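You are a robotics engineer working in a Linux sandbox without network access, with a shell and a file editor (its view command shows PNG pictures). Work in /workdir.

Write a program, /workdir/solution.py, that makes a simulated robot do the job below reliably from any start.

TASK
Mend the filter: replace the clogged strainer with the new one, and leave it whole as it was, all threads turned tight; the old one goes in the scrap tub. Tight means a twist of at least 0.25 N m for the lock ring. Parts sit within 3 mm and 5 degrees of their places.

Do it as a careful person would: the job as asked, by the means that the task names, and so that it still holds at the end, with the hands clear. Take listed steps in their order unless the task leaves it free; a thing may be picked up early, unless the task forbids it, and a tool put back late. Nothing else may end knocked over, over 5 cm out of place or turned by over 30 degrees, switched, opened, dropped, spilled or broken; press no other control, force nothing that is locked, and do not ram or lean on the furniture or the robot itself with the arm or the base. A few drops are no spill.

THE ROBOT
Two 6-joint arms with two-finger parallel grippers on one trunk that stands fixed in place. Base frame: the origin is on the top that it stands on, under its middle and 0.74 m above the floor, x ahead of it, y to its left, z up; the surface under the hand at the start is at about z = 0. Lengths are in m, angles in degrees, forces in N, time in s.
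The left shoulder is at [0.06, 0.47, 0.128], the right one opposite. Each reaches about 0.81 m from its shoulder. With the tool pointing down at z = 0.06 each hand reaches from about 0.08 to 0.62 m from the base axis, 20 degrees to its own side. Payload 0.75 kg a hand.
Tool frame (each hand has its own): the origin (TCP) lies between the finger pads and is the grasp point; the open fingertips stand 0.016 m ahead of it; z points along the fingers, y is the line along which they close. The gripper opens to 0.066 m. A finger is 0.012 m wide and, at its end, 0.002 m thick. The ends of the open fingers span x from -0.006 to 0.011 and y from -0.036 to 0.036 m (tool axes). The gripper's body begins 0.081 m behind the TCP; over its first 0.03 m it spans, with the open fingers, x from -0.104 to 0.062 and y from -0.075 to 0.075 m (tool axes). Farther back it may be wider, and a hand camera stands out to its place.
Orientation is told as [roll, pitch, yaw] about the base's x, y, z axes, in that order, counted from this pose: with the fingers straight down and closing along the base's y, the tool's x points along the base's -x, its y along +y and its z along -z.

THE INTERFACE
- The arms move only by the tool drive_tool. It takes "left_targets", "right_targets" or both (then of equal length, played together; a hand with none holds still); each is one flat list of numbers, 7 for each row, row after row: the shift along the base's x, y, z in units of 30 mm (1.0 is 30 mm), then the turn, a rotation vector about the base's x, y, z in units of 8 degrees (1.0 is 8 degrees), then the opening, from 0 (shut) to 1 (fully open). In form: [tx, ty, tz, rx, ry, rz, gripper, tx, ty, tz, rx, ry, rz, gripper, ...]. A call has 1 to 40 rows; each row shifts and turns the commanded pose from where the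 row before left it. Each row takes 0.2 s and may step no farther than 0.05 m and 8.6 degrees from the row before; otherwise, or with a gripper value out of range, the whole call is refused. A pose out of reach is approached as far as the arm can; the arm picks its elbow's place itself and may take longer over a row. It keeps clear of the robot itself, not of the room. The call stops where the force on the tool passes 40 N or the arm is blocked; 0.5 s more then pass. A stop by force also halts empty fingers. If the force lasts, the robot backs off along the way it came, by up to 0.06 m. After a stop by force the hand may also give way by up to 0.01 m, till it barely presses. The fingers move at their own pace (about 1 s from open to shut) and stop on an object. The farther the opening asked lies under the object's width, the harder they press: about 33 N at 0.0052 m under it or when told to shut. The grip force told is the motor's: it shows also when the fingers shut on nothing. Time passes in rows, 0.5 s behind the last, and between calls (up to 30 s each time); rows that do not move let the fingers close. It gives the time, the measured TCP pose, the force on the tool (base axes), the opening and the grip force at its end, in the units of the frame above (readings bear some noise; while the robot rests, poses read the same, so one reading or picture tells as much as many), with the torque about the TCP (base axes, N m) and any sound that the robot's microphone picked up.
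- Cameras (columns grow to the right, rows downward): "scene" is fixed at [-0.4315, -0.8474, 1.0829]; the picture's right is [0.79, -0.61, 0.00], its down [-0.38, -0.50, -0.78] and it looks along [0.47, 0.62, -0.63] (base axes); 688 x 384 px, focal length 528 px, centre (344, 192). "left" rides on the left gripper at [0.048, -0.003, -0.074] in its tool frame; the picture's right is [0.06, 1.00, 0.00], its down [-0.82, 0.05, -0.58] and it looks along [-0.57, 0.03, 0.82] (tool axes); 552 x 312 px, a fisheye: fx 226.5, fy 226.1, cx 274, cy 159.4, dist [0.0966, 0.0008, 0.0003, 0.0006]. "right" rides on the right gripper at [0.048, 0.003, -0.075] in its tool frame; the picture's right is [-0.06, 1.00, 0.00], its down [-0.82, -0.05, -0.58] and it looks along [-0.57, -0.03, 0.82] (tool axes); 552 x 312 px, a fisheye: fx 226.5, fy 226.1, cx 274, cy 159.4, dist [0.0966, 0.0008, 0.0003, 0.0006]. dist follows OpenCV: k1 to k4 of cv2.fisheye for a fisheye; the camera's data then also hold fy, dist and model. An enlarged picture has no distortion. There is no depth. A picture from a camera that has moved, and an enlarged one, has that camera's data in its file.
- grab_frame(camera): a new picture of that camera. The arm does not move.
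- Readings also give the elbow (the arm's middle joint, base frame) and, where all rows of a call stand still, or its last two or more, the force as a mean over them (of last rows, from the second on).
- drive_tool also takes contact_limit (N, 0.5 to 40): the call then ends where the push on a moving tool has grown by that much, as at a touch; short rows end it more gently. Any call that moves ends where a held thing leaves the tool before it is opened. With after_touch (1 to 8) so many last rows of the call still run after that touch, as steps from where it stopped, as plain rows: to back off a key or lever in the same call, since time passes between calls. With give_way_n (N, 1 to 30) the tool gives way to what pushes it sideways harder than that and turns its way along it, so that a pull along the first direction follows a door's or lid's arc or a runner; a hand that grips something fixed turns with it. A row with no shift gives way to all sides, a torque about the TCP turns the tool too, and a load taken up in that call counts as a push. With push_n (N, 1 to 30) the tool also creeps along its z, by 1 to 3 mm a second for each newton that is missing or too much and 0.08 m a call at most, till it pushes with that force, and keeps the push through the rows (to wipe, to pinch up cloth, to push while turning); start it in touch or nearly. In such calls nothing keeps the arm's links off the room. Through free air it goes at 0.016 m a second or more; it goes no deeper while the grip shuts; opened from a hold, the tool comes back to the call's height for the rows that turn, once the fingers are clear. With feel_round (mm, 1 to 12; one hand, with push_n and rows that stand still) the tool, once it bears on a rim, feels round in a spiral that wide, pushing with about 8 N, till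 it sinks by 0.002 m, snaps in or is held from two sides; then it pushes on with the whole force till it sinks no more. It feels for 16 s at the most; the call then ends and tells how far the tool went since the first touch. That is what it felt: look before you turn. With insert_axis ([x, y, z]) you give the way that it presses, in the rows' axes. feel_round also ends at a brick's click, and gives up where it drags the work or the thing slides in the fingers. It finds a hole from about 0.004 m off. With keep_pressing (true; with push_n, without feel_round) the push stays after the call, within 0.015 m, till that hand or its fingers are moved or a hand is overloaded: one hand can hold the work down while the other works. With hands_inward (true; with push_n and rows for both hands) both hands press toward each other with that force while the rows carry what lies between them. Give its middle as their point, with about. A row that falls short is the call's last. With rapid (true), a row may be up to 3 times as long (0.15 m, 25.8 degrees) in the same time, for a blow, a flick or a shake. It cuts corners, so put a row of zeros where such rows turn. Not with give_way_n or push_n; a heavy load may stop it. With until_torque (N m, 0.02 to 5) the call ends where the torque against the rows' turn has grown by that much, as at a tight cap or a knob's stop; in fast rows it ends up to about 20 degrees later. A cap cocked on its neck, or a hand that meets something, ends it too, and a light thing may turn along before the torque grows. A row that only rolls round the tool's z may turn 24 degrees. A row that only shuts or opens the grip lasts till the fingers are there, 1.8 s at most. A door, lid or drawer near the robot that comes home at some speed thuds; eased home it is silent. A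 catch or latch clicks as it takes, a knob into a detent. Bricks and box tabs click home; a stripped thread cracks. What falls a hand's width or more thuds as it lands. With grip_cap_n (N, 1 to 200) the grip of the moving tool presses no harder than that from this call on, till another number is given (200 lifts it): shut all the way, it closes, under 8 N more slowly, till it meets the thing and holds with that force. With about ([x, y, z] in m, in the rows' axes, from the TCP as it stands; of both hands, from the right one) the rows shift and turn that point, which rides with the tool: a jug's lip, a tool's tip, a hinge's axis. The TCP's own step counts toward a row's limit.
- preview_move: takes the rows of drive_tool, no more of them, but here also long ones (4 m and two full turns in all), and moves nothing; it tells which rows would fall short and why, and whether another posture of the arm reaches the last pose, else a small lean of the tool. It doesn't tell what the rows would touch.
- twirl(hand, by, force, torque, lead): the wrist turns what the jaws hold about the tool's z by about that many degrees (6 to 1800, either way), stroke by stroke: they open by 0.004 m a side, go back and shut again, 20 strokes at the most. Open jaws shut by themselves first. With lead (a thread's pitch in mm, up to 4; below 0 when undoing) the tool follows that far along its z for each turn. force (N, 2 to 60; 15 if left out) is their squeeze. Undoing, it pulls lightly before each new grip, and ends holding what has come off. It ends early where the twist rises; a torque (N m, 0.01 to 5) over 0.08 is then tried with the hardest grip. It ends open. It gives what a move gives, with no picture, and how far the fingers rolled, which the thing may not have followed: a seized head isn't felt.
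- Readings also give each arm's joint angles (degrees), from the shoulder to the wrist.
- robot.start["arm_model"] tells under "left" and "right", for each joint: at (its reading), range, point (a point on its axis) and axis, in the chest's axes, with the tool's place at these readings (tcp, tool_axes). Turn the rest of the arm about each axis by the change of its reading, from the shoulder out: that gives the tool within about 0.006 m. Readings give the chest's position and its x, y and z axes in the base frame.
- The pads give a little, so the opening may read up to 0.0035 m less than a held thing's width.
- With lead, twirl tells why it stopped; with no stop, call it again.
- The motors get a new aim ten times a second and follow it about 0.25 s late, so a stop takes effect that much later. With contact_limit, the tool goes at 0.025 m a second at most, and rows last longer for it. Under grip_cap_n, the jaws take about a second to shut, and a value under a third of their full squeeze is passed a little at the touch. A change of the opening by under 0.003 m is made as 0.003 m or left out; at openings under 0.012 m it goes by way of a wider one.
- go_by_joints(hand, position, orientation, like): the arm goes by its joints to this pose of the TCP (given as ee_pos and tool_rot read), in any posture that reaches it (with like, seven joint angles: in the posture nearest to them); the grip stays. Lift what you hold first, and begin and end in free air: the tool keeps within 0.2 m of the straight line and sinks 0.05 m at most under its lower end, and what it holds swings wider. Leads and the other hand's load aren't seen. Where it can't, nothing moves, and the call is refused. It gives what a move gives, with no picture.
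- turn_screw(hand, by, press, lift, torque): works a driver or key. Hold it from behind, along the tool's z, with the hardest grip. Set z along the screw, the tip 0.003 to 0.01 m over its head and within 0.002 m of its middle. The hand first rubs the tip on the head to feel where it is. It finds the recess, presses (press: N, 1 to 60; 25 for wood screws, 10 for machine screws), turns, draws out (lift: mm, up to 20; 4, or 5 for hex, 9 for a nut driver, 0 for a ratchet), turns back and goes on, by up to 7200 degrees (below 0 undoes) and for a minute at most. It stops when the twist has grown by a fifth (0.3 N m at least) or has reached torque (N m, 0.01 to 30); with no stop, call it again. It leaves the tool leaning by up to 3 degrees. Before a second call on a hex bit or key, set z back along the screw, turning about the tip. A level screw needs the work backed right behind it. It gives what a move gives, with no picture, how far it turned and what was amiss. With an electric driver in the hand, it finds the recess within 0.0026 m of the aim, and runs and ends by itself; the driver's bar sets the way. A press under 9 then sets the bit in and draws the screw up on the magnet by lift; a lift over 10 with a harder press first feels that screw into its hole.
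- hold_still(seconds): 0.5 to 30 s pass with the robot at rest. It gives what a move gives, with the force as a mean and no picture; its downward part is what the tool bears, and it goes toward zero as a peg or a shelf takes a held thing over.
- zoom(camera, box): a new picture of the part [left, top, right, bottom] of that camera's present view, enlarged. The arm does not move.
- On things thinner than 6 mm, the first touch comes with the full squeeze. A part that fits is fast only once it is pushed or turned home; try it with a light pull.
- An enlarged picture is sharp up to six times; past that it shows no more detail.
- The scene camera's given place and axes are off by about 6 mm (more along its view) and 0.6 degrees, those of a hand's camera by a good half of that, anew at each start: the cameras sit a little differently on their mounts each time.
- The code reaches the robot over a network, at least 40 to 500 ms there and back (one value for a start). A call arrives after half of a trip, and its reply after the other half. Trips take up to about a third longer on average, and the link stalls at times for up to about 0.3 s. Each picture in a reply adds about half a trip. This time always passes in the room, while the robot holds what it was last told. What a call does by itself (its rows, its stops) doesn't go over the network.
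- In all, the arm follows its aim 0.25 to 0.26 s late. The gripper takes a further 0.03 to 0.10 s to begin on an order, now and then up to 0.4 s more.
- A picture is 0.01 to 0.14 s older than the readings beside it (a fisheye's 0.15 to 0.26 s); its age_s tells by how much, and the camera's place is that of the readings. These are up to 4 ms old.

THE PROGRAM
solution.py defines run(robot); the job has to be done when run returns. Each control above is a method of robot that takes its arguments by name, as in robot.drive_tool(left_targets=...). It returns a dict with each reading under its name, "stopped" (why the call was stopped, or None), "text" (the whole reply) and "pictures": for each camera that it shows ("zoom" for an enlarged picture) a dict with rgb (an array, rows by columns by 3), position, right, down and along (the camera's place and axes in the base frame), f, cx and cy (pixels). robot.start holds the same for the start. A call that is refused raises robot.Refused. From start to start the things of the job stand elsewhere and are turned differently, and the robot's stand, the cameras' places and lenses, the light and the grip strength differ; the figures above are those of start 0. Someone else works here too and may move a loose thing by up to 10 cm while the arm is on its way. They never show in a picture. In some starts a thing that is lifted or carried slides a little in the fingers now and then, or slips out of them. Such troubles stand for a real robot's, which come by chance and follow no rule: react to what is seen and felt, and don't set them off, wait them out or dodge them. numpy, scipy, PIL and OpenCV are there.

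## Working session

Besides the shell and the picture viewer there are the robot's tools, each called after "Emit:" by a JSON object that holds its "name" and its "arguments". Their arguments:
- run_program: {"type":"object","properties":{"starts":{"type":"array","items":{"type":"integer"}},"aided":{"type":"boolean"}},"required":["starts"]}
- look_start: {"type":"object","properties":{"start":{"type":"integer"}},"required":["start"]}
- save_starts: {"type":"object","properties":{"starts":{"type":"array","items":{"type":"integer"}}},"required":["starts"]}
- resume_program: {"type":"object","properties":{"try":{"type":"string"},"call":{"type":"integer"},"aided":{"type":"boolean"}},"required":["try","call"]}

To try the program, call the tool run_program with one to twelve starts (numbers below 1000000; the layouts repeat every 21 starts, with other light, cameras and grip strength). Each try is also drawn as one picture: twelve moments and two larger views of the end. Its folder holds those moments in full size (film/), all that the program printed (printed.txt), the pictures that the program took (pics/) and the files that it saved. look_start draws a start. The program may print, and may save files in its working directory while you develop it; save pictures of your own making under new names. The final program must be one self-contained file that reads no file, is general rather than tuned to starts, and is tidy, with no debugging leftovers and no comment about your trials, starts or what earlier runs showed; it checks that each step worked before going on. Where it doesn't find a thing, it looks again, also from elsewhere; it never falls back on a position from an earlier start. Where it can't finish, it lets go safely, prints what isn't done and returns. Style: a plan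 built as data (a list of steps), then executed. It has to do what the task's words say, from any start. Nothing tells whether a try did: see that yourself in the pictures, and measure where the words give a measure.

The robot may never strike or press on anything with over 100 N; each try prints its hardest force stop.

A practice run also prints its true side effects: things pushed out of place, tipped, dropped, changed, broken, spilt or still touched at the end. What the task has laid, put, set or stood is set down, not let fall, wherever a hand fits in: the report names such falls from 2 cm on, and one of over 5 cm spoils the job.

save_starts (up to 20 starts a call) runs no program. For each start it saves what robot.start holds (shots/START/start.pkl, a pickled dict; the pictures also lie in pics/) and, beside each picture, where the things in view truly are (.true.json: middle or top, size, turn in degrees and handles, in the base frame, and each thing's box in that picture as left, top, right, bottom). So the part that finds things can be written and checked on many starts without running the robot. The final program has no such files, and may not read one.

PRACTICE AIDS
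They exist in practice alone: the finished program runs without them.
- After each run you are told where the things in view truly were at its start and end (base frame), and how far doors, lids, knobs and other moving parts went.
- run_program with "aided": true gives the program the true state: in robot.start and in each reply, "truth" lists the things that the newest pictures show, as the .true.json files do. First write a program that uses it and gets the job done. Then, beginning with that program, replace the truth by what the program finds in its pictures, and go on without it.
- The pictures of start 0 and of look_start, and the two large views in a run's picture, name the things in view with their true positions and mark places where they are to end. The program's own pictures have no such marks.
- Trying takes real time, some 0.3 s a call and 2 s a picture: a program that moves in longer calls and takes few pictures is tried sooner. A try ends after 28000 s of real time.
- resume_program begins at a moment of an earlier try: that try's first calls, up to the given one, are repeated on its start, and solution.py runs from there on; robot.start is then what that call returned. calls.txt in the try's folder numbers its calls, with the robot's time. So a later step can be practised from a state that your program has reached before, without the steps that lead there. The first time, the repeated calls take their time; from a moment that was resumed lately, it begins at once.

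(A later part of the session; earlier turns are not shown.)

```bash
cd /workdir && cat src/1geo.py src/2shapes.py src/2zparts.py
```

```text
"""Replace the strainer of a magnetic filter with two arms and their hand cameras.

Poses are 4 x 4 matrices in the base frame, in metres and radians; outlines of parts are in mm.
"""
from collections import namedtuple
from itertools import combinations, product

import cv2
import numpy as np
from scipy.spatial import ConvexHull
from scipy.spatial.transform import Rotation

MM = 0.001
DEG = np.pi / 180
UP = np.array([0.0, 0.0, 1.0])
TOOL_DOWN = np.diag([-1.0, 1.0, -1.0, 1.0])


class Trouble(Exception):
    """A step did not work."""


# ------------------------------------------------------------------------------------ geometry

def frame(place=(0, 0, 0), turn=(0, 0, 0)):
    """The pose at a place, turned by a rotation vector."""
    pose = np.eye(4)
    pose[:3, :3] = cv2.Rodrigues(np.array(turn, float))[0]
    pose[:3, 3] = place
    return pose


def inverse(pose):
    back = np.eye(4)
    back[:3, :3] = pose[:3, :3].T
    back[:3, 3] = -pose[:3, :3].T @ pose[:3, 3]
    return back


def carry(pose, points):
    return np.asarray(points, float) @ pose[:3, :3].T + pose[:3, 3]


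def gap(start, end):
    """The shift and the rotation vector, in base axes, that lead from one pose to another."""
    turn = Rotation.from_matrix(end[:3, :3] @ start[:3, :3].T).as_rotvec()
    return np.r_[end[:3, 3] - start[:3, 3], turn]


def moved(pose, shift=(0, 0, 0), turn=(0, 0, 0), about=None):
    """The pose turned about a point (its own origin by default) and shifted, in base axes."""
    about = pose[:3, 3] if about is None else np.asarray(about)
    return frame(about + shift, turn) @ frame(-about) @ pose


def length(vector):
    return np.linalg.norm(vector, axis=-1)


def unit(vector):
    return vector / (length(vector)[..., None] + 1e-12)


def swing(start, end):
    """The smallest rotation vector that turns one direction into another."""
    normal = np.cross(start, end)
    return unit(normal) * np.arctan2(length(normal), np.dot(start, end))


def heading(vector):
    return np.arctan2(vector[1], vector[0])


def wrapped(angle):
    return (angle + np.pi) % (2 * np.pi) - np.pi


def level(angle):
    return np.array([np.cos(angle), np.sin(angle), 0.0])


def upright(pose):
    return abs(pose[2, 2]) > 0.7


def tool_pose(place, facing, lean=0.0):
    """Fingers down, the camera looking towards `facing`, the fingertips leaning that way."""
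    return frame(place, UP * facing) @ frame(turn=(0, -lean, 0)) @ TOOL_DOWN


def doubt(*sizes):
    """The spread of a pose: along its x, y and z in mm, then about them in degrees."""
    return np.pad(sizes, (0, 6 - len(sizes))) * np.repeat([MM, DEG], 3)


class Belief:
    """A joint Gaussian estimate of named groups of unknowns, each kept in units of its spread."""

    def __init__(self):
        self.mean, self.cov = np.zeros(0), np.zeros((0, 0))
        self.slots, self.spread = {}, {}

    def reset(self, name, spread):
        if name not in self.slots:
            self.slots[name] = np.arange(len(spread)) + len(self.mean)
            self.mean = np.pad(self.mean, (0, len(spread)))
            self.cov = np.pad(self.cov, (0, len(spread)))
        self.spread[name] = np.array(spread, float)
        self.fade(name, 0.0)

    def fade(self, name, keep):
        """Keep only a share of what is known about a group."""
        slots = self.slots[name]
        self.mean[slots] *= keep
        self.cov[slots] *= keep
        self.cov[:, slots] *= keep
        self.cov[slots, slots] += 1 - keep ** 2

    def loosen(self, name, spread):
        """Allow that a group has changed by about this much."""
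        free = self.spread[name] > 0
        slots = self.slots[name][free]
        self.cov[slots, slots] += (spread[free] / self.spread[name][free]) ** 2

    def value(self, name, mean=None):
        return (self.mean if mean is None else mean)[self.slots[name]] * self.spread[name]

    def offset(self, name, mean=None):
        value = self.value(name, mean)
        return frame(value[:3], value[3:])

    def free(self, names):
        return np.concatenate([self.slots[n][self.spread[n] > 0] for n in dict.fromkeys(names)])

    def condition(self, slots, mean, cov):
        """Take over a new estimate of some unknowns and pass it on to the others."""
        old = self.cov[np.ix_(slots, slots)]
        gain = np.linalg.solve(old, self.cov[slots]).T
        self.mean = self.mean + gain @ (mean - self.mean[slots])
        self.cov = self.cov - gain @ (old - cov) @ gain.T
        self.cov = (self.cov + self.cov.T) / 2

# -------------------------------------------------------------------------------------- shapes

PAINTS = {
    "wood": (185, 150, 95), "red": (190, 25, 22), "blue": (15, 50, 135), "grey": (135, 135, 135),
    "black": (25, 23, 21), "white": (215, 210, 200), "mesh": (170, 168, 162), "bore": (80, 78, 74),
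    "slate": (55, 66, 76), "hole": (12, 14, 16), "dirt": (95, 48, 20), "yellow": (175, 150, 32),
}
PAINT_NAMES = list(PAINTS)
PAINT_COLOURS = np.array(list(PAINTS.values()), float)


def paint_codes(*names):
    return [PAINT_NAMES.index(name) for name in names]


def stepped(start, end, step=16 * MM):
    return np.linspace(start, end, int(length(end - start) / step) + 2)


class Lathe:
    """A solid of revolution about z, from rows of radius, height and the paint from there on."""

    def __init__(self, *rows):
        self.corners = np.array([row[:2] for row in rows], float) * MM
        paints = [rows[0][2]]
        for row in rows[1:-1]:
            paints.append(row[2] if len(row) > 2 else paints[-1])
        self.paints = np.array(paint_codes(*paints))
        self.start, self.end = self.corners[:-1], self.corners[1:]
        run = self.end - self.start
        self.flat = np.abs(run[:, 1]) < 1e-7
        self.slope = np.where(self.flat, 0, run[:, 0] / np.where(self.flat, 1, run[:, 1]))
        self.waist = self.start[:, 0] - self.slope * self.start[:, 1]
        self.low, self.high = np.minimum(self.start, self.end), np.maximum(self.start, self.end)
        radius, heights = self.corners[:, 0].max(), self.corners[:, 1]
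        self.box = np.array([(x, y, z) for x in (-radius, radius) for y in (-radius, radius)
                             for z in (heights.min(), heights.max())])
        self.cloud = np.array([r * level(angle) + z * UP for start, end in zip(self.start, self.end)
                               for r, z in stepped(start, end)[1:] for angle in np.arange(8) * 45 * DEG])

    def distance(self, points):
        """How far each point lies outside it, its hollows counted as filled."""
        out = length(points[:, None, :2]) - self.high[:, 0]
        up = np.maximum(self.low[:, 1] - points[:, 2:], points[:, 2:] - self.high[:, 1])
        return (np.hypot(out.clip(0), up.clip(0)) + np.maximum(out, up).clip(None, 0)).min(1)

    def hit(self, eye, rays):
        """The distance to the first face along each ray, and that face."""
        rise, girth = rays[:, 2:], self.waist + self.slope * eye[2]
        a = (rays[:, :2] ** 2).sum(1)[:, None] - (self.slope * rise) ** 2
        b = (rays[:, :2] @ eye[:2])[:, None] - self.slope * rise * girth
        with np.errstate(all="ignore"):
            root = np.sqrt(b * b - a * (eye[:2] @ eye[:2] - girth ** 2))
            wall = np.stack([(-b - root) / a, (-b + root) / a])
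            z = eye[2] + wall * rise
            inside = (z >= self.low[:, 1]) & (z <= self.high[:, 1]) & (wall > 0)
            wall = np.where(inside, wall, np.inf).min(0)
            disc = (self.start[:, 1] - eye[2]) / rise
            r = np.hypot(eye[0] + disc * rays[:, :1], eye[1] + disc * rays[:, 1:2])
            inside = (r >= self.low[:, 0]) & (r <= self.high[:, 0]) & (disc > 0)
        far = np.where(self.flat, np.where(inside, disc, np.inf), wall)
        return far.min(1), far.argmin(1)

    def edges(self, eye, spacing):
        """Points on its rims and on its contour as seen from the eye, with their tangents."""
        points, tangents = [], []
        for r, z in self.corners[self.corners[:, 0] > 0]:
            a = np.linspace(0, 2 * np.pi, max(16, int(2 * np.pi * r / spacing)), endpoint=False)
            points.append(np.c_[r * np.cos(a), r * np.sin(a), np.full(len(a), z)])
            tangents.append(np.c_[-np.sin(a), np.cos(a), np.zeros(len(a))])
        for i in np.flatnonzero(~self.flat):
            cosine = (self.waist[i] + self.slope[i] * eye[2]) / max(np.hypot(*eye[:2]), 1e-9)
            count = int(length(self.end[i] - self.start[i]) / spacing)
            if abs(cosine) < 1 and count:
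                line = np.linspace(self.start[i], self.end[i], 2 * count + 1)[1::2]
                for a in heading(eye) + np.array([1, -1]) * np.arccos(cosine):
                    points.append(line[:, :1] * level(a) + line[:, 1:] * UP)
                    tangents.append(np.tile(self.slope[i] * level(a) + UP, (count, 1)))
        return np.vstack(points), unit(np.vstack(tangents))


class Block:
    """A convex solid, from its corners and the pairs of corners whose edges show."""

    def __init__(self, corners, lines, paint):
        self.box, self.lines = np.array(corners, float) * MM, lines
        planes = ConvexHull(self.box).equations
        self.planes = planes[np.unique(planes.round(5), axis=0, return_index=True)[1]]
        self.paints = np.array(paint_codes(paint) * len(self.planes))
        self.cloud = np.vstack([self.box] + [stepped(*ends)[1:-1] for ends in combinations(self.box, 2)])

    def distance(self, points):
        return (points @ self.planes[:, :3].T + self.planes[:, 3]).max(1)

    def hit(self, eye, rays):
        facing = rays @ self.planes[:, :3].T
        with np.errstate(all="ignore"):
            far = -(self.planes[:, :3] @ eye + self.planes[:, 3]) / facing
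        entry = np.where(facing < 0, far, -np.inf)
        first, last = entry.max(1), np.where(facing > 0, far, np.inf).min(1)
        return np.where((first < last) & (first > 0), first, np.inf), entry.argmax(1)

    def edges(self, eye, spacing):
        points, tangents = [np.zeros((0, 3))], [np.zeros((0, 3))]
        for i, j in self.lines:
            count = max(1, int(length(self.box[j] - self.box[i]) / spacing))
            points.append(np.linspace(self.box[i], self.box[j], 2 * count + 1)[1::2])
            tangents.append(np.tile(self.box[j] - self.box[i], (count, 1)))
        return np.vstack(points), unit(np.vstack(tangents))


def cuboid(x, y, z, paint="black", shown=""):
    """A block between two values along each axis; its edges along the named axes show."""
    lines = [(i, i + bit) for axis, bit in zip("xyz", (4, 2, 1)) if axis in shown
             for i in range(8) if not i & bit]
    return Block(list(product(x, y, z)), lines, paint)


def finger_shapes(side):
    """One finger in tool axes, its inner face at y = 0: the tip, and the root behind it."""
    tip = [(7.8, 1.8, 16.5), (7.8, 0, 16.5), (-2.05, 0, 16.5), (-2.05, 1.8, 16.5)]
    middle = [(15.85, 20.4, -25), (12, 4, -25), (-16.95, 4, -25), (-16.95, 20.4, -25)]
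    root = [(24, 34, -55), (24, 7, -55), (-28, 7, -55), (-28, 34, -55)]
    return [Block([(x, side * y, z) for x, y, z in corners], lines, "black") for corners, lines
            in ((tip + middle, [(0, 1), (1, 2), (2, 6), (0, 4)]), (middle + root, []))]


FINGERS = {side: finger_shapes(side) for side in (1, -1)}
HAND = [cuboid((-28, 28), (-75, 75), (-111, -81)), cuboid((-28, 28), (-50, 50), (-81, -55)),
        cuboid((40, 62), (-15, 15), (-95, -69)), cuboid((-107, -65), (-22, 22), (-125, -82)),
        cuboid((-28, 28), (-36, 36), (-230, -111))]

CANISTER = Lathe((36, 0, "black"), (36, 5.8), (28.8, 11), (28.8, 100.7), (24.9, 100.7), (24.9, 114),
                 (23.8, 116), (21.9, 116), (19.7, 114.2, "hole"), (19.7, 12), (0, 12))
RING = Lathe((26.5, 17, "blue"), (26.5, 0), (29.6, 0), (29.6, 21), (22.2, 21), (22.2, 17))
LID = Lathe((0, 0, "grey"), (25, 0), (25, 3), (21.8, 3), (21.8, 38), (20.8, 39))
KNOB = Lathe((20, 39, "red"), (21.3, 39), (21.3, 51.6), (17.9, 55.8), (0, 55.8))
ROD = Lathe((0, -66.2, "grey"), (3.6, -66.2), (6.5, -63.5), (6.5, 0))
SHEATH = Lathe((0, 0, "black"), (7.7, 0), (11.4, 4), (11.4, 83.8), (12.3, 83.8), (14.8, 87.7), (14.8, 92),
               (17.9, 92), (17.9, 93.8), (16.6, 95.1), (12.4, 95.1), (12.4, 110), (9.7, 110),
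               (7.7, 108, "hole"), (7.7, 10), (0, 10))
NEW_STRAINER, OLD_STRAINER = (
    Lathe((15.4, 0, band), (16.9, 0), (18.5, 1.6), (18.5, 16), (17.8, 16, mesh), (17.8, 104, band),
          (18.5, 104), (18.5, 118.4), (16.9, 120), (15.4, 120, bore), (15.4, 0))
    for band, mesh, bore in (("white", "mesh", "bore"), ("dirt", "dirt", "hole")))
PLATE = cuboid((-100, 100), (-100, 100), (0, 9), "slate", "xy")
WIDE_SOCKET = Lathe((21, 9, "slate"), (21, 54), (15.6, 54), (12.6, 50.8, "hole"), (12.6, 9))
NARROW_SOCKET = Lathe((16.5, 9, "slate"), (16.5, 54), (11.3, 54), (8.3, 50.8, "hole"), (8.3, 9))
STUB = Lathe((13.3, 9, "slate"), (13.3, 20), (0, 20))
TUB_FLOOR = cuboid((-84, 84), (-54, 54), (0, 4), "yellow")
TUB_MOUTH = cuboid((-90, 90), (-60, 60), (46, 50), "yellow")
TUB_WALLS = [Block(carry(frame(turn=UP * quarter * 90 * DEG),
                         list(product((out - 3, out), (-half, half), (0, 50)))), [(5, 7)], "yellow")
             for quarter, (out, half) in enumerate([(90, 44), (60, 74)] * 2)]
VALVES = Lathe((72, 0, "wood"), (72, 55))
TRUNK = Lathe((45, 0, "black"), (45, 80), (20, 80), (20, 600))
```

```bash
cd /workdir && cat src/3sight.py; cat dev/full.py dev/dbg.py dev/lg.sh dev/tru.py dev/sv.py dev/f.py dev/off.py dev/build.sh
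```

```text
# --------------------------------------------------------------------------------------- sight

WORK_AREA = np.array([(-0.1, -0.56), (0.58, 0.5)])
UNSURE = 0.4
LIKELY, SURE, PLAIN = 0.42, 0.6, 0.72  # shares of an outline that a picture bears out
PICTURE_WORTH = 10  # the errors along an outline go together: it tells as much as so many points


class Thing:
    """Solids with an uncertain pose, on the table or riding on another thing or a hand."""

    def __init__(self, belief, name, solids):
        self.belief, self.name, self.solids = belief, name, solids
        self.parent, self.base, self.tail = None, np.eye(4), np.eye(4)
        self.box = np.vstack([solid.box for solid in solids])
        self.cloud = np.vstack([solid.cloud for solid in solids])

    def put(self, pose, spread, parent=None, pivot=0.0):
        """Expect it at this pose in the parent's frame; it may tilt about the pivot's height."""
        self.parent, self.base = parent, pose @ frame(UP * pivot)
        self.tail = frame(-UP * pivot)
        self.belief.reset(self.name, spread)

    def nudge(self, rise=0.0, spin=0.0):
        self.tail = self.tail @ frame(UP * rise, UP * spin)

    def pose(self, mean=None):
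        own = self.base @ self.belief.offset(self.name, mean) @ self.tail
        return self.parent.pose(mean) @ own if self.parent else own

    def point(self, height=0.0):
        return carry(self.pose(), UP * height)

    def lineage(self):
        return [self] + (self.parent.lineage() if self.parent else [])

    def unknowns(self):
        return [self.name] + (self.parent.unknowns() if self.parent else [])


class View:
    """A picture with its lens; points and rays are in the camera's frame."""

    def __init__(self, picture):
        self.rgb = picture["rgb"]
        self.image = cv2.GaussianBlur(self.rgb.astype(np.float32), (0, 0), 1.0)
        self.size = np.array(self.rgb.shape[1::-1])
        self.focal = np.array([picture["f"], picture.get("fy", picture["f"])])
        self.centre = np.array([picture["cx"], picture["cy"]])
        self.bend = picture["dist"] if picture.get("model") == "fisheye" else None
        axes = np.array([picture["right"], picture["down"], picture["along"]]).T
        self.told = frame(picture["position"], Rotation.from_matrix(axes).as_rotvec())

    def stretch(self, angle):
        return 1 + sum(k * angle ** (2 * i + 2) for i, k in enumerate(self.bend))

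    def pixels(self, points):
        if self.bend is None:
            return points[:, :2] / np.maximum(points[:, 2:], 1e-3) * self.focal + self.centre
        angle = np.arctan2(length(points[:, None, :2]), points[:, 2:])
        return unit(points[:, :2]) * angle * self.stretch(angle) * self.focal + self.centre

    def rays(self, pixels):
        plane = (np.asarray(pixels, float) - self.centre) / self.focal
        if self.bend is None:
            return unit(np.c_[plane, np.ones(len(plane))])
        angle = radius = length(plane[:, None])
        for _ in range(10):
            angle = radius / self.stretch(angle)
        return np.c_[unit(plane) * np.sin(angle), np.cos(angle)]

    def paints(self):
        """The nearest paint of each pixel, with the table's wood as the measure of the light."""
        middle = self.image[:130, 170:380].reshape(-1, 3)
        red, green, blue = middle.T
        wood = middle[(red > 1.1 * blue) & (blue > 0.4 * green) & (green > 50)]
        light = PAINT_COLOURS[0] / np.median(wood, axis=0) if len(wood) > 500 else 1.0
        shade = np.array([[1, -1, 0], [0, -0.6, 0.6], [0.07, 0.07, 0.07]]).T
        found, known = (np.log(rgb + 12) @ shade for rgb in (self.image * light, PAINT_COLOURS))
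        return (found @ known.T - (known ** 2).sum(1) / 2).argmax(2)


def first_hits(solids, rays):
    """For each ray: the distance to the nearest solid, which solid, which face, which paint."""
    far = np.full(len(rays), np.inf)
    solid, face, paint = np.full(len(rays), -1), np.zeros(len(rays), int), np.zeros(len(rays), int)
    for index, (shape, pose) in enumerate(solids):
        middle = carry(pose, shape.box.mean(0))
        radius = length(shape.box - shape.box.mean(0)).max()
        near = np.flatnonzero(middle @ middle - (rays @ middle) ** 2 < radius ** 2)
        if len(near):
            distance, which = shape.hit(inverse(pose)[:3, 3], rays[near] @ pose[:3, :3])
            nearer = distance < far[near]
            near, which = near[nearer], which[nearer]
            far[near], solid[near] = distance[nearer], index
            face[near], paint[near] = which, shape.paints[which]
    return far, solid, face, paint


class Outline:
    """The edges that some things should show in a view, and how the picture bears them out."""

    def __init__(self, view, camera, things, others, mean):
        self.view = view
        solids, found = [], []
        for owner, thing in enumerate(things + others):
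            pose = inverse(camera) @ thing.pose(mean)
            for shape in thing.solids:
                if owner < len(things):
                    far = length(carry(pose, shape.box.mean(0)))
                    points, tangents = shape.edges(inverse(pose)[:3, 3], 7 * far / view.focal[0])
                    seen = carry(pose, points)
                    pixels = view.pixels(seen)
                    along = view.pixels(carry(pose, points + 1e-4 * tangents)) - pixels
                    shown = (seen[:, 2] > 0.02) & ((pixels > 4) & (pixels < view.size - 5)).all(1)
                    found.append([column[shown] for column in (
                        points, pixels, unit(along[:, ::-1] * [1, -1]), length(seen),
                        np.full(len(points), owner), np.full(len(points), len(solids)))])
                solids.append((shape, pose))
        points, pixels, normals, distance, owners, own = map(np.concatenate, zip(*found))
        rays = view.rays(np.vstack([pixels - 1.2 * normals, pixels + 1.2 * normals, pixels]))
        far, solid, face, paint = (column.reshape(3, -1) for column in first_hits(solids, rays))
        shown = ((far[2] > distance - 1.2 * MM) & (solid[:2] == own).any(0)
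                 & ((solid[0] != solid[1]) | (face[0] != face[1])))
        self.points, self.pixels, self.normals = points[shown], pixels[shown], normals[shown]
        self.owners = owners[shown]
        first, second = PAINT_COLOURS[paint[:2, shown]]
        self.contrast, self.strong = unit(second - first), length(second - first) > 75
        self.hue = unit(np.cross(first, second))
        self.tinted = np.isin(paint[:2, shown], paint_codes("slate", "wood")).all(0) & self.strong

    def across(self, camera, things, mean):
        """Where the edge points fall along their normals under another estimate."""
        poses = np.array([inverse(camera) @ thing.pose(mean) for thing in things])[self.owners]
        seen = np.einsum("nij,nj->ni", poses[:, :3, :3], self.points) + poses[:, :3, 3]
        return (self.view.pixels(seen) * self.normals).sum(1)

    def matches(self, reach):
        """How far off each edge is found along its normal, and how clear it is (0 to 1).

        Between slate and wood the change of hue counts, which the board's shadow lacks.
        """
        steps = np.arange(-reach - 1, reach + 1.01, 0.5)
        grid = self.pixels[:, None] + steps[:, None] * self.normals[:, None]
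        along = self.normals[:, None, ::-1] * [1, -1]
        strip = np.mean([cv2.remap(self.view.image, (grid + side * along).astype(np.float32), None,
                                   cv2.INTER_LINEAR, borderMode=cv2.BORDER_REPLICATE)
                         for side in (-2, 0, 2)], axis=0)
        slope, steps = (strip[:, 4:] - strip[:, :-4]) / 2, steps[2:-2]
        size, signed = length(slope), (slope * self.contrast[:, None]).sum(2)
        edge = size * 0.7 + np.where(self.strong[:, None], 0.3 * signed + 0.2 * signed.clip(None, 0), 0)
        light = length(strip.mean(1))
        hue = (np.cross(strip[:, 2:-2], slope) * self.hue[:, None]).sum(2) / (light[:, None] + 1)
        edge = np.where(self.tinted[:, None], 2 * hue + 0.1 * edge, edge)
        left, middle, right = edge[:, :-2], edge[:, 1:-1], edge[:, 2:]
        peak, steps = (middle >= left) & (middle > right), steps[1:-1]
        merit = peak * np.sqrt(np.clip(middle, 0, 40)) / (1 + (steps / (0.7 * reach)) ** 2)
        best = np.arange(len(merit)), merit.argmax(1)
        bend = np.minimum(left[best] - 2 * middle[best] + right[best], -1e-6)
        fine = 0.25 * np.clip((left[best] - right[best]) / bend, -1, 1)
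        faint = 0.9 + 0.008 * light
        return steps[best[1]] + fine, peak[best] * np.clip((middle[best] / faint - 1) / 4, 0, 1)

    def best_shift(self, reach):
        """The shift of the whole outline that lays it on the most edges."""
        image = cv2.GaussianBlur(self.view.image, (0, 0), 1.5)
        slopes = [np.pad(cv2.Sobel(image, -1, *order, scale=1 / 8), ((reach,), (reach,), (0,)))
                  for order in ((1, 0), (0, 1))]
        votes = np.zeros((reach + 1, reach + 1), np.float32)
        for i in range(0, len(self.pixels), max(1, len(self.pixels) // 250)):
            u, v = np.round(self.pixels[i]).astype(int)
            window = np.s_[v:v + 2 * reach + 1:2, u:u + 2 * reach + 1:2]
            slope = slopes[0][window] * self.normals[i, 0] + slopes[1][window] * self.normals[i, 1]
            edge = slope @ self.contrast[i] if self.strong[i] else length(slope) / 2
            votes += np.clip(edge, 0, 10)
        row, column = np.unravel_index(cv2.GaussianBlur(votes, (0, 0), 1).argmax(), votes.shape)
        return 2.0 * np.array([column, row]) - reach

    def support(self):
        """The share of the outline that the picture shows where it is expected."""
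        if len(self.pixels) < 15:
            return 0.0
        off, clear = self.matches(3)
        return np.average((np.abs(off) < 1.5) & (clear > 0.2), weights=0.15 + self.strong)


def fit(belief, view, arm, things, others, good, tries):
    """Lay the things' outlines on the picture; the belief takes the result if it is good."""
    slots = belief.free(arm.camera_unknowns() + [n for thing in things for n in thing.unknowns()])
    prior, spread = belief.mean[slots], belief.cov[np.ix_(slots, slots)]
    firmness = np.linalg.inv(spread)

    def with_values(values):
        mean = belief.mean.copy()
        mean[slots] = values
        return mean

    def outline_at(values):
        mean = with_values(values)
        return Outline(view, arm.camera(mean), things, others, mean)

    def across(outline, values):
        mean = with_values(values)
        return outline.across(arm.camera(mean), things, mean)

    def refine(values, search):
        for reach in ((0, 14, 10) if search else ()) + (7, 5, 3, 3, 2):
            outline = outline_at(values)
            if len(outline.pixels) < 15:
                return 0.0, values, None, None
            here = across(outline, values)
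            slope = np.array([across(outline, values + 1e-3 * step) - here
                              for step in np.eye(len(slots))]).T / 1e-3
            if reach:
                off, clear = outline.matches(reach)
            else:
                doubt = np.sqrt(((slope @ spread) * slope).sum(1).mean())
                off = outline.normals @ outline.best_shift(int(np.clip(3.5 * doubt, 12, 160)))
            change = np.zeros(len(slots))
            for _ in range(5):
                weight = (clear / (1 + ((off - slope @ change) / (0.35 * reach)) ** 2) ** 2 / reach ** 2
                          if reach else np.full(len(off), 1e-2))
                normal = (slope.T * weight) @ slope + firmness
                change = np.linalg.solve(normal, slope.T @ (weight * off) + firmness @ (prior - values))
            values = values + change
        support = outline_at(values).support()
        surprise = (values - prior) @ firmness @ (values - prior)
        return support - 0.002 * surprise, values, normal - firmness, weight.sum()

    draws = np.random.default_rng(0).multivariate_normal(prior, spread, tries)
    results = []
    for values, search in [(prior, False), (prior, True)] + [(draw, True) for draw in draws]:
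        results.append(refine(values, search))
        merit, values, evidence, amount = max(results, key=lambda result: result[0])
        if merit > PLAIN and len(results) > 1:
            break
    if merit > good:
        pull = (evidence + firmness) @ (values - prior)
        share = min(1.0, PICTURE_WORTH / amount)
        cov = np.linalg.inv(share * evidence + firmness)
        belief.condition(slots, prior + share * cov @ pull, cov)
    return merit


def painted_share(view, near, paints):
    """For each pixel, how much it counts as having one of the paints; what is near hides it."""
    pixels = np.mgrid[2:view.size[0]:4, 2:view.size[1]:4].T
    rays = view.rays(pixels.reshape(-1, 2))
    hidden = (np.isfinite(first_hits(near, rays)[0]) | (rays[:, 2] < 0.55)).reshape(pixels.shape[:2])
    hidden = cv2.resize(cv2.dilate(hidden.astype(np.uint8), np.ones((3, 3))), tuple(view.size)) > 0
    painted = np.isin(view.paints(), paint_codes(*paints)) & ~hidden
    _, patches, sizes, _ = cv2.connectedComponentsWithStats((~painted).astype(np.uint8), connectivity=4)
    painted |= sizes[patches, cv2.CC_STAT_AREA] < 2500
    return cv2.GaussianBlur(np.where(hidden, UNSURE, painted), (0, 0), 1.5)


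def guesses(view, camera, painted, solid, rests):
    """Poses at which the solid fills a painted patch, with other paints around it; best first."""
    chosen = np.argwhere(painted[::2, ::2] > 0.6)[:, ::-1] * 2
    rays = view.rays(chosen) @ camera[:3, :3].T
    floor = camera[:3, 3] - rays * camera[2, 3] / np.minimum(rays[:, 2:], -1e-3)
    rays = rays[((floor[:, :2] > WORK_AREA[0]) & (floor[:, :2] < WORK_AREA[1])).all(1) & (rays[:, 2] < -0.55)]
    rays = rays[::len(rays) // 1500 + 1]
    middle, half = solid.box.mean(0), np.ptp(solid.box, axis=0) / 2
    inside = middle + half * list(product(*[np.linspace(-0.92, 0.92, 5) if size > 40 * MM
                                            else (-0.6, 0, 0.6) for size in half]))
    square = np.array([step[:2] / np.abs(step).max() for step in map(level, np.arange(24) * 15 * DEG)])
    found = []
    for rest in rests if len(rays) else ():
        centre = carry(rest, middle)
        around = middle + square @ np.diag(half + 7 * MM)[np.abs(rest[2, :3]) < 0.7]
        places = camera[:3, 3] + rays * (centre[2] - camera[2, 3]) / rays[:, 2:]
        spots = places[:, None] + carry(rest, np.vstack([inside, around])) - centre
        pixels = view.pixels(carry(inverse(camera), spots.reshape(-1, 3))).astype(np.float32)
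        share = cv2.remap(painted, pixels.reshape(len(places), -1, 2), None, cv2.INTER_LINEAR,
                          borderValue=UNSURE)
        score = share[:, :len(inside)].mean(1) - share[:, len(inside):].mean(1)
        found += [(score[i], places[i], moved(rest, places[i] - centre)) for i in np.argsort(-score)[:60]]
    kept = []
    for score, place, pose in sorted(found, key=lambda guess: -guess[0]):
        if score > 0.3 and all(length(place - other) > half.max() or upright(pose) != upright(rival)
                               for other, rival in kept):
            kept.append((place, pose))
    return [pose for _, pose in kept]
RESUME=None   # (run, call, start)
STOP=99
TRIES=3
DBG['rec']=True
def run(robot):
    rb=Log(robot); DBG['rb']=rb
    try:
        if RESUME: J,first=restore(rb,*RESUME)
        else: J,first=Job(rb),0
        for i,step in list(enumerate(PLAN))[first:STOP]:
            say('==',i,step.title,'call',callno()); ckpt((J,i))
            ok=attempt(J,step); tr(rb,'canister','lid','ring','magnet','strainer')
            if not ok: print('GAVE UP',i); break
        else: print('DONE'); ckpt((J,STOP))
    except Exception: say(traceback.format_exc()); print('CRASH')
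    finally: rb.save()


# ---- development aids
import pickle, time, json, traceback
np.set_printoptions(precision=4, suppress=True, linewidth=170)
def say(*a):
    with open('out.txt','a') as f: print(*a,file=f)
class Log:
    def __init__(s,robot):
        s.r=robot; s.start=robot.start; s.Refused=robot.Refused; s.log=[('start',{},s.strip(robot.start))]; s.truth={}; s.npic=0; s.take(robot.start)
    def take(s,r):
        for t in r.get('truth') or []:
            if 'centre' in t: s.truth[t['name']]=t
    def strip(s,r):
        d={k:v for k,v in r.items() if k!='pictures'}
        d['pictures']={c:{k:v for k,v in p.items() if k!='rgb'} for c,p in r.get('pictures',{}).items()}
        return d
    def __getattr__(s,n):
        f=getattr(s.r,n)
        def g(**kw):
            r=f(**kw); s.npic+=n in('zoom','grab_frame'); s.log.append((n,kw,s.strip(r))); s.take(r); s.last=r
            extra=[l for l in r['text'].split('\n') if not l.startswith(('stops so far','stopped in','left_','right_','time_s','chest','head','left joints','right joints'))]
            if n not in('zoom','grab_frame') and (r.get('stopped') or extra): say('   #',callno(),n,r.get('stopped'),extra)
            return r
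        return g
    def save(s):
        pickle.dump(s.log,open('log.pkl','wb')); pickle.dump(DBG['servo'],open('servo.pkl','wb'))
def callno(): return (len(DBG['rb'].log)-1+DBG.get('base',0)) if DBG['rb'] else 0
def draw(view,o):
    im=view.rgb[:,:,::-1].copy()
    if len(o.pixels):
        off,cl=o.matches(3)
        for p,a,b in zip(o.pixels,off,cl): cv2.circle(im,tuple(np.round(p*16).astype(int)),16,(0,255,0) if abs(a)<1.5 and b>.2 else (255,0,255),-1,cv2.LINE_AA,4)
    return im
_fit=fit; DBG={'n':0,'save':True,'rb':None,'servo':[],'ims':[]}
def fit(belief,view,arm,things,others,good,tries):
    t=time.time(); rel=lambda: inverse(arm.pose())@things[0].pose(); a=rel()
    if DBG['save'] and DBG.get('rec') and good<1:
        with open(f"rec{DBG['n']+1:03d}.pkl",'wb') as f: Pk(f).dump((DBG['rb'].npic,belief,arm,things,others,good,tries,dict(DBG['rb'].truth)))
    m=_fit(belief,view,arm,things,others,good,tries); d=gap(a,rel()); DBG['n']+=1
    say(f"  fit{DBG['n']} c{callno()}",arm.side[0].upper(),getattr(things[0],'name','finger'),f'{m:.2f}','' if m>good else 'trial' if good>1 else 'FAIL',(d[:3]*1e3).round(1),(d[3:5]/DEG).round(1),f'{time.time()-t:.1f}s')
    if good<1:
        im=draw(view,Outline(view,arm.camera(),things,others,belief.mean)); cv2.putText(im,f"{DBG['n']} {getattr(things[0],'name','finger')} {m:.2f}",(5,540),0,0.8,(255,255,255),2)
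        if DBG['save']: cv2.imwrite(f"fit{DBG['n']:03d}.jpg",im,[1,85])
        else: DBG['ims'].append(im)
    return m
def state(arm,tag,goal=None):
    P=arm.pose(); e='' if goal is None else f"miss {(gap(goal,P)[:3]*1e3).round(1)} {(gap(goal,P)[3:]/DEG).round(1)}"
    say(f"[{callno()}] {tag} {arm.side} p",(P[:3,3]*1e3).round(1),e,'F',arm.force.round(1),'T',arm.torque.round(2),'o',round(arm.opening*1e3,1))
def tr(rb,*names):
    say('   truth',' | '.join(f"{n} {(np.array(t['centre'])*1e3).round().astype(int)} y{t['yaw']:.0f} t{t['tilt']}" for n,t in rb.truth.items() if any(k in n for k in names)))
class Pk(pickle.Pickler):
    def persistent_id(s,o):
        if isinstance(o,Log): return ('robot',)
        if isinstance(o,np.ndarray) and o.ndim==3 and o.size>100000: return ('robot',)
        if isinstance(o,type) and globals().get(o.__name__) is o: return ('g',o.__name__)
        if isinstance(o,(Lathe,Block)):
            for k,v in globals().items():
                if v is o: return ('g',k)
        return None
def ckpt(C,name=''):
    n=callno()
    with open(f'ck{n}.pkl','wb') as f: Pk(f).dump((C,DBG['rb'].truth))
    say('CKPT',name,'call',n)
def restore(rb,run,n,start='*'):
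    import glob
    class U(pickle.Unpickler):
        def persistent_load(s,p): return rb if p[0]=='robot' else globals()[p[1]]
    C,t=U(open(glob.glob(f'/workdir/runs/{run:03d}_start{start}/ck{n}.pkl')[0],'rb')).load(); DBG['base']=n; rb.truth={**t,**rb.truth}
    return C
_call=Arm.call
def _c(self,control,**kw):
    r=_call(self,control,**kw)
    DBG['servo'].append(dict(n=callno(),side=self.side,aim=self.aim.copy(),angles=self.angles.copy(),F=self.force.copy(),T=self.torque.copy(),stopped=r['stopped'],opening=self.opening))
    return r
Arm.call=_c

TRUE={'lid':('filter lid',19.5),'sheath':('magnet sheath',55),'old strainer':('clogged strainer',60),'new strainer':('strainer',60),'canister':('filter canister',58),'board':('service board',27),'tub':('scrap tub',25)}
def relative(part,holder):
    T=DBG['rb'].truth; head=holder.lineage()[-1]
    if TRUE[part.name][0] in T and TRUE[head.name][0] in T:
        a,b=(np.array(T[TRUE[t.name][0]]['centre']) for t in(part,head)); e=part.point(TRUE[part.name][1]*MM)-head.point(TRUE[head.name][1]*MM)
        say('      est-true',((e-(a-b))/MM).round(1),'tilt',T[TRUE[part.name][0]]['tilt'],round(float(np.degrees(np.arccos(part.pose()[2,2]))),1))
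def print(*a,**k):
    import builtins
    if k: builtins.print(*a,**k)
    else: builtins.print(*a); say('!!',callno(),*a) if DBG['rb'] else None
#!/bin/bash
# lg.sh RUN START [grep-v extra]
grep -v "trial\|CKPT\|^    \|truth" /workdir/runs/$(printf %03d $1)_start$2/out.txt | cut -c1-170
import sys,pickle,glob
run,start,*names=sys.argv[1:]
log=pickle.load(open(f'/workdir/runs/{int(run):03d}_start{start}/log.pkl','rb')); last=None
for i,(n,kw,r) in enumerate(log):
    T={t['name']:t for t in r.get('truth') or [] if 'centre' in t}
    s=' | '.join(f"{k} {[round(x*1e3) for x in t['centre']]} y{t['yaw']:.0f} t{t['tilt']}" for q in names for k,t in T.items() if q in k)
    if s and s!=last: print(i,s); last=s
import sys; sys.path.insert(0,'/workdir/dev')
from off import *
run,start,a,b=map(int,sys.argv[1:5]); d=f'/workdir/runs/{run:03d}_start{start}'
F=Fake(d); C=Cell(F)
for s in pickle.load(open(d+'/servo.pkl','rb')):
    if a<=s['n']<=b:
        A=C.arms[s['side']]; P=A.chain(s['angles'])[0]; q=A.solve(s['aim'],s['angles'])[0]; st=(q+SERVO_SAG*A.load(s['angles'])-s['angles'])/DEG
        print(s['n'],s['side'][0],(P[:3,3]*1e3).round(1),'q',(s['angles']/DEG).round(1),'strain',st.round(2),'F',s['F'].round(1),'o',round(s['opening']*1e3,1),'STOP' if s['stopped'] else '')
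import sys,glob; sys.path.insert(0,'/workdir/dev')
from mont import mont
# f.py COLS run:start:a,b,c-d ...  -> montage of fit overlays
cols=int(sys.argv[1]); fs=[]
for a in sys.argv[2:]:
    r,s,ix=a.split(':')
    for t in ix.split(','):
        lo,_,hi=t.partition('-')
        fs+=[f for i in range(int(lo),int(hi or lo)+1) for f in glob.glob(f'/workdir/runs/{int(r):03d}_start{s}/fit{i:03d}.jpg')]
w=min(552,1380//cols); mont(fs,'/workdir/w/a.png',cols,w,w)
import sys,glob,os; sys.path.insert(0,'/workdir/dev')
from mont import mont
exec(''.join(open(f).read() for f in sorted(glob.glob('/workdir/src/*.py'))+['/workdir/dev/dbg.py']))
del print
def say(*a): print(*a)
DBG['save']=False
def loadpic(f):
    p=json.load(open(f[:-4]+'.json')); p['rgb']=cv2.imread(f)[:,:,::-1].copy(); return p
class Fake:
    def __init__(s,run):
        s.log=pickle.load(open(run+'/log.pkl','rb')); s.start=dict(s.log[0][2]); s.start['pictures']={c:loadpic(f'{run}/pics/000_{c}.png') for c in ('left','right','scene')}
        files=sorted(glob.glob(run+'/pics/*.png'))[3:]; s.shots=[]; last=dict(s.log[0][2]); k=0
        for i,(n,kw,d) in enumerate(s.log[1:],1):
            last={**last,**d}
            if n in('zoom','grab_frame'): s.shots.append(dict(file=files[k],h=kw['camera'],r=last,call=i)); k+=1
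        s.truth={t['name']:t for t in s.log[0][2].get('truth',[]) if 'centre' in t}
#!/bin/bash
cd /workdir; if [ -z "$1" ]; then cat src/*.py > solution.py; else cat src/*.py dev/dbg.py "$@" > solution.py; fi; python3 -m py_compile solution.py
```

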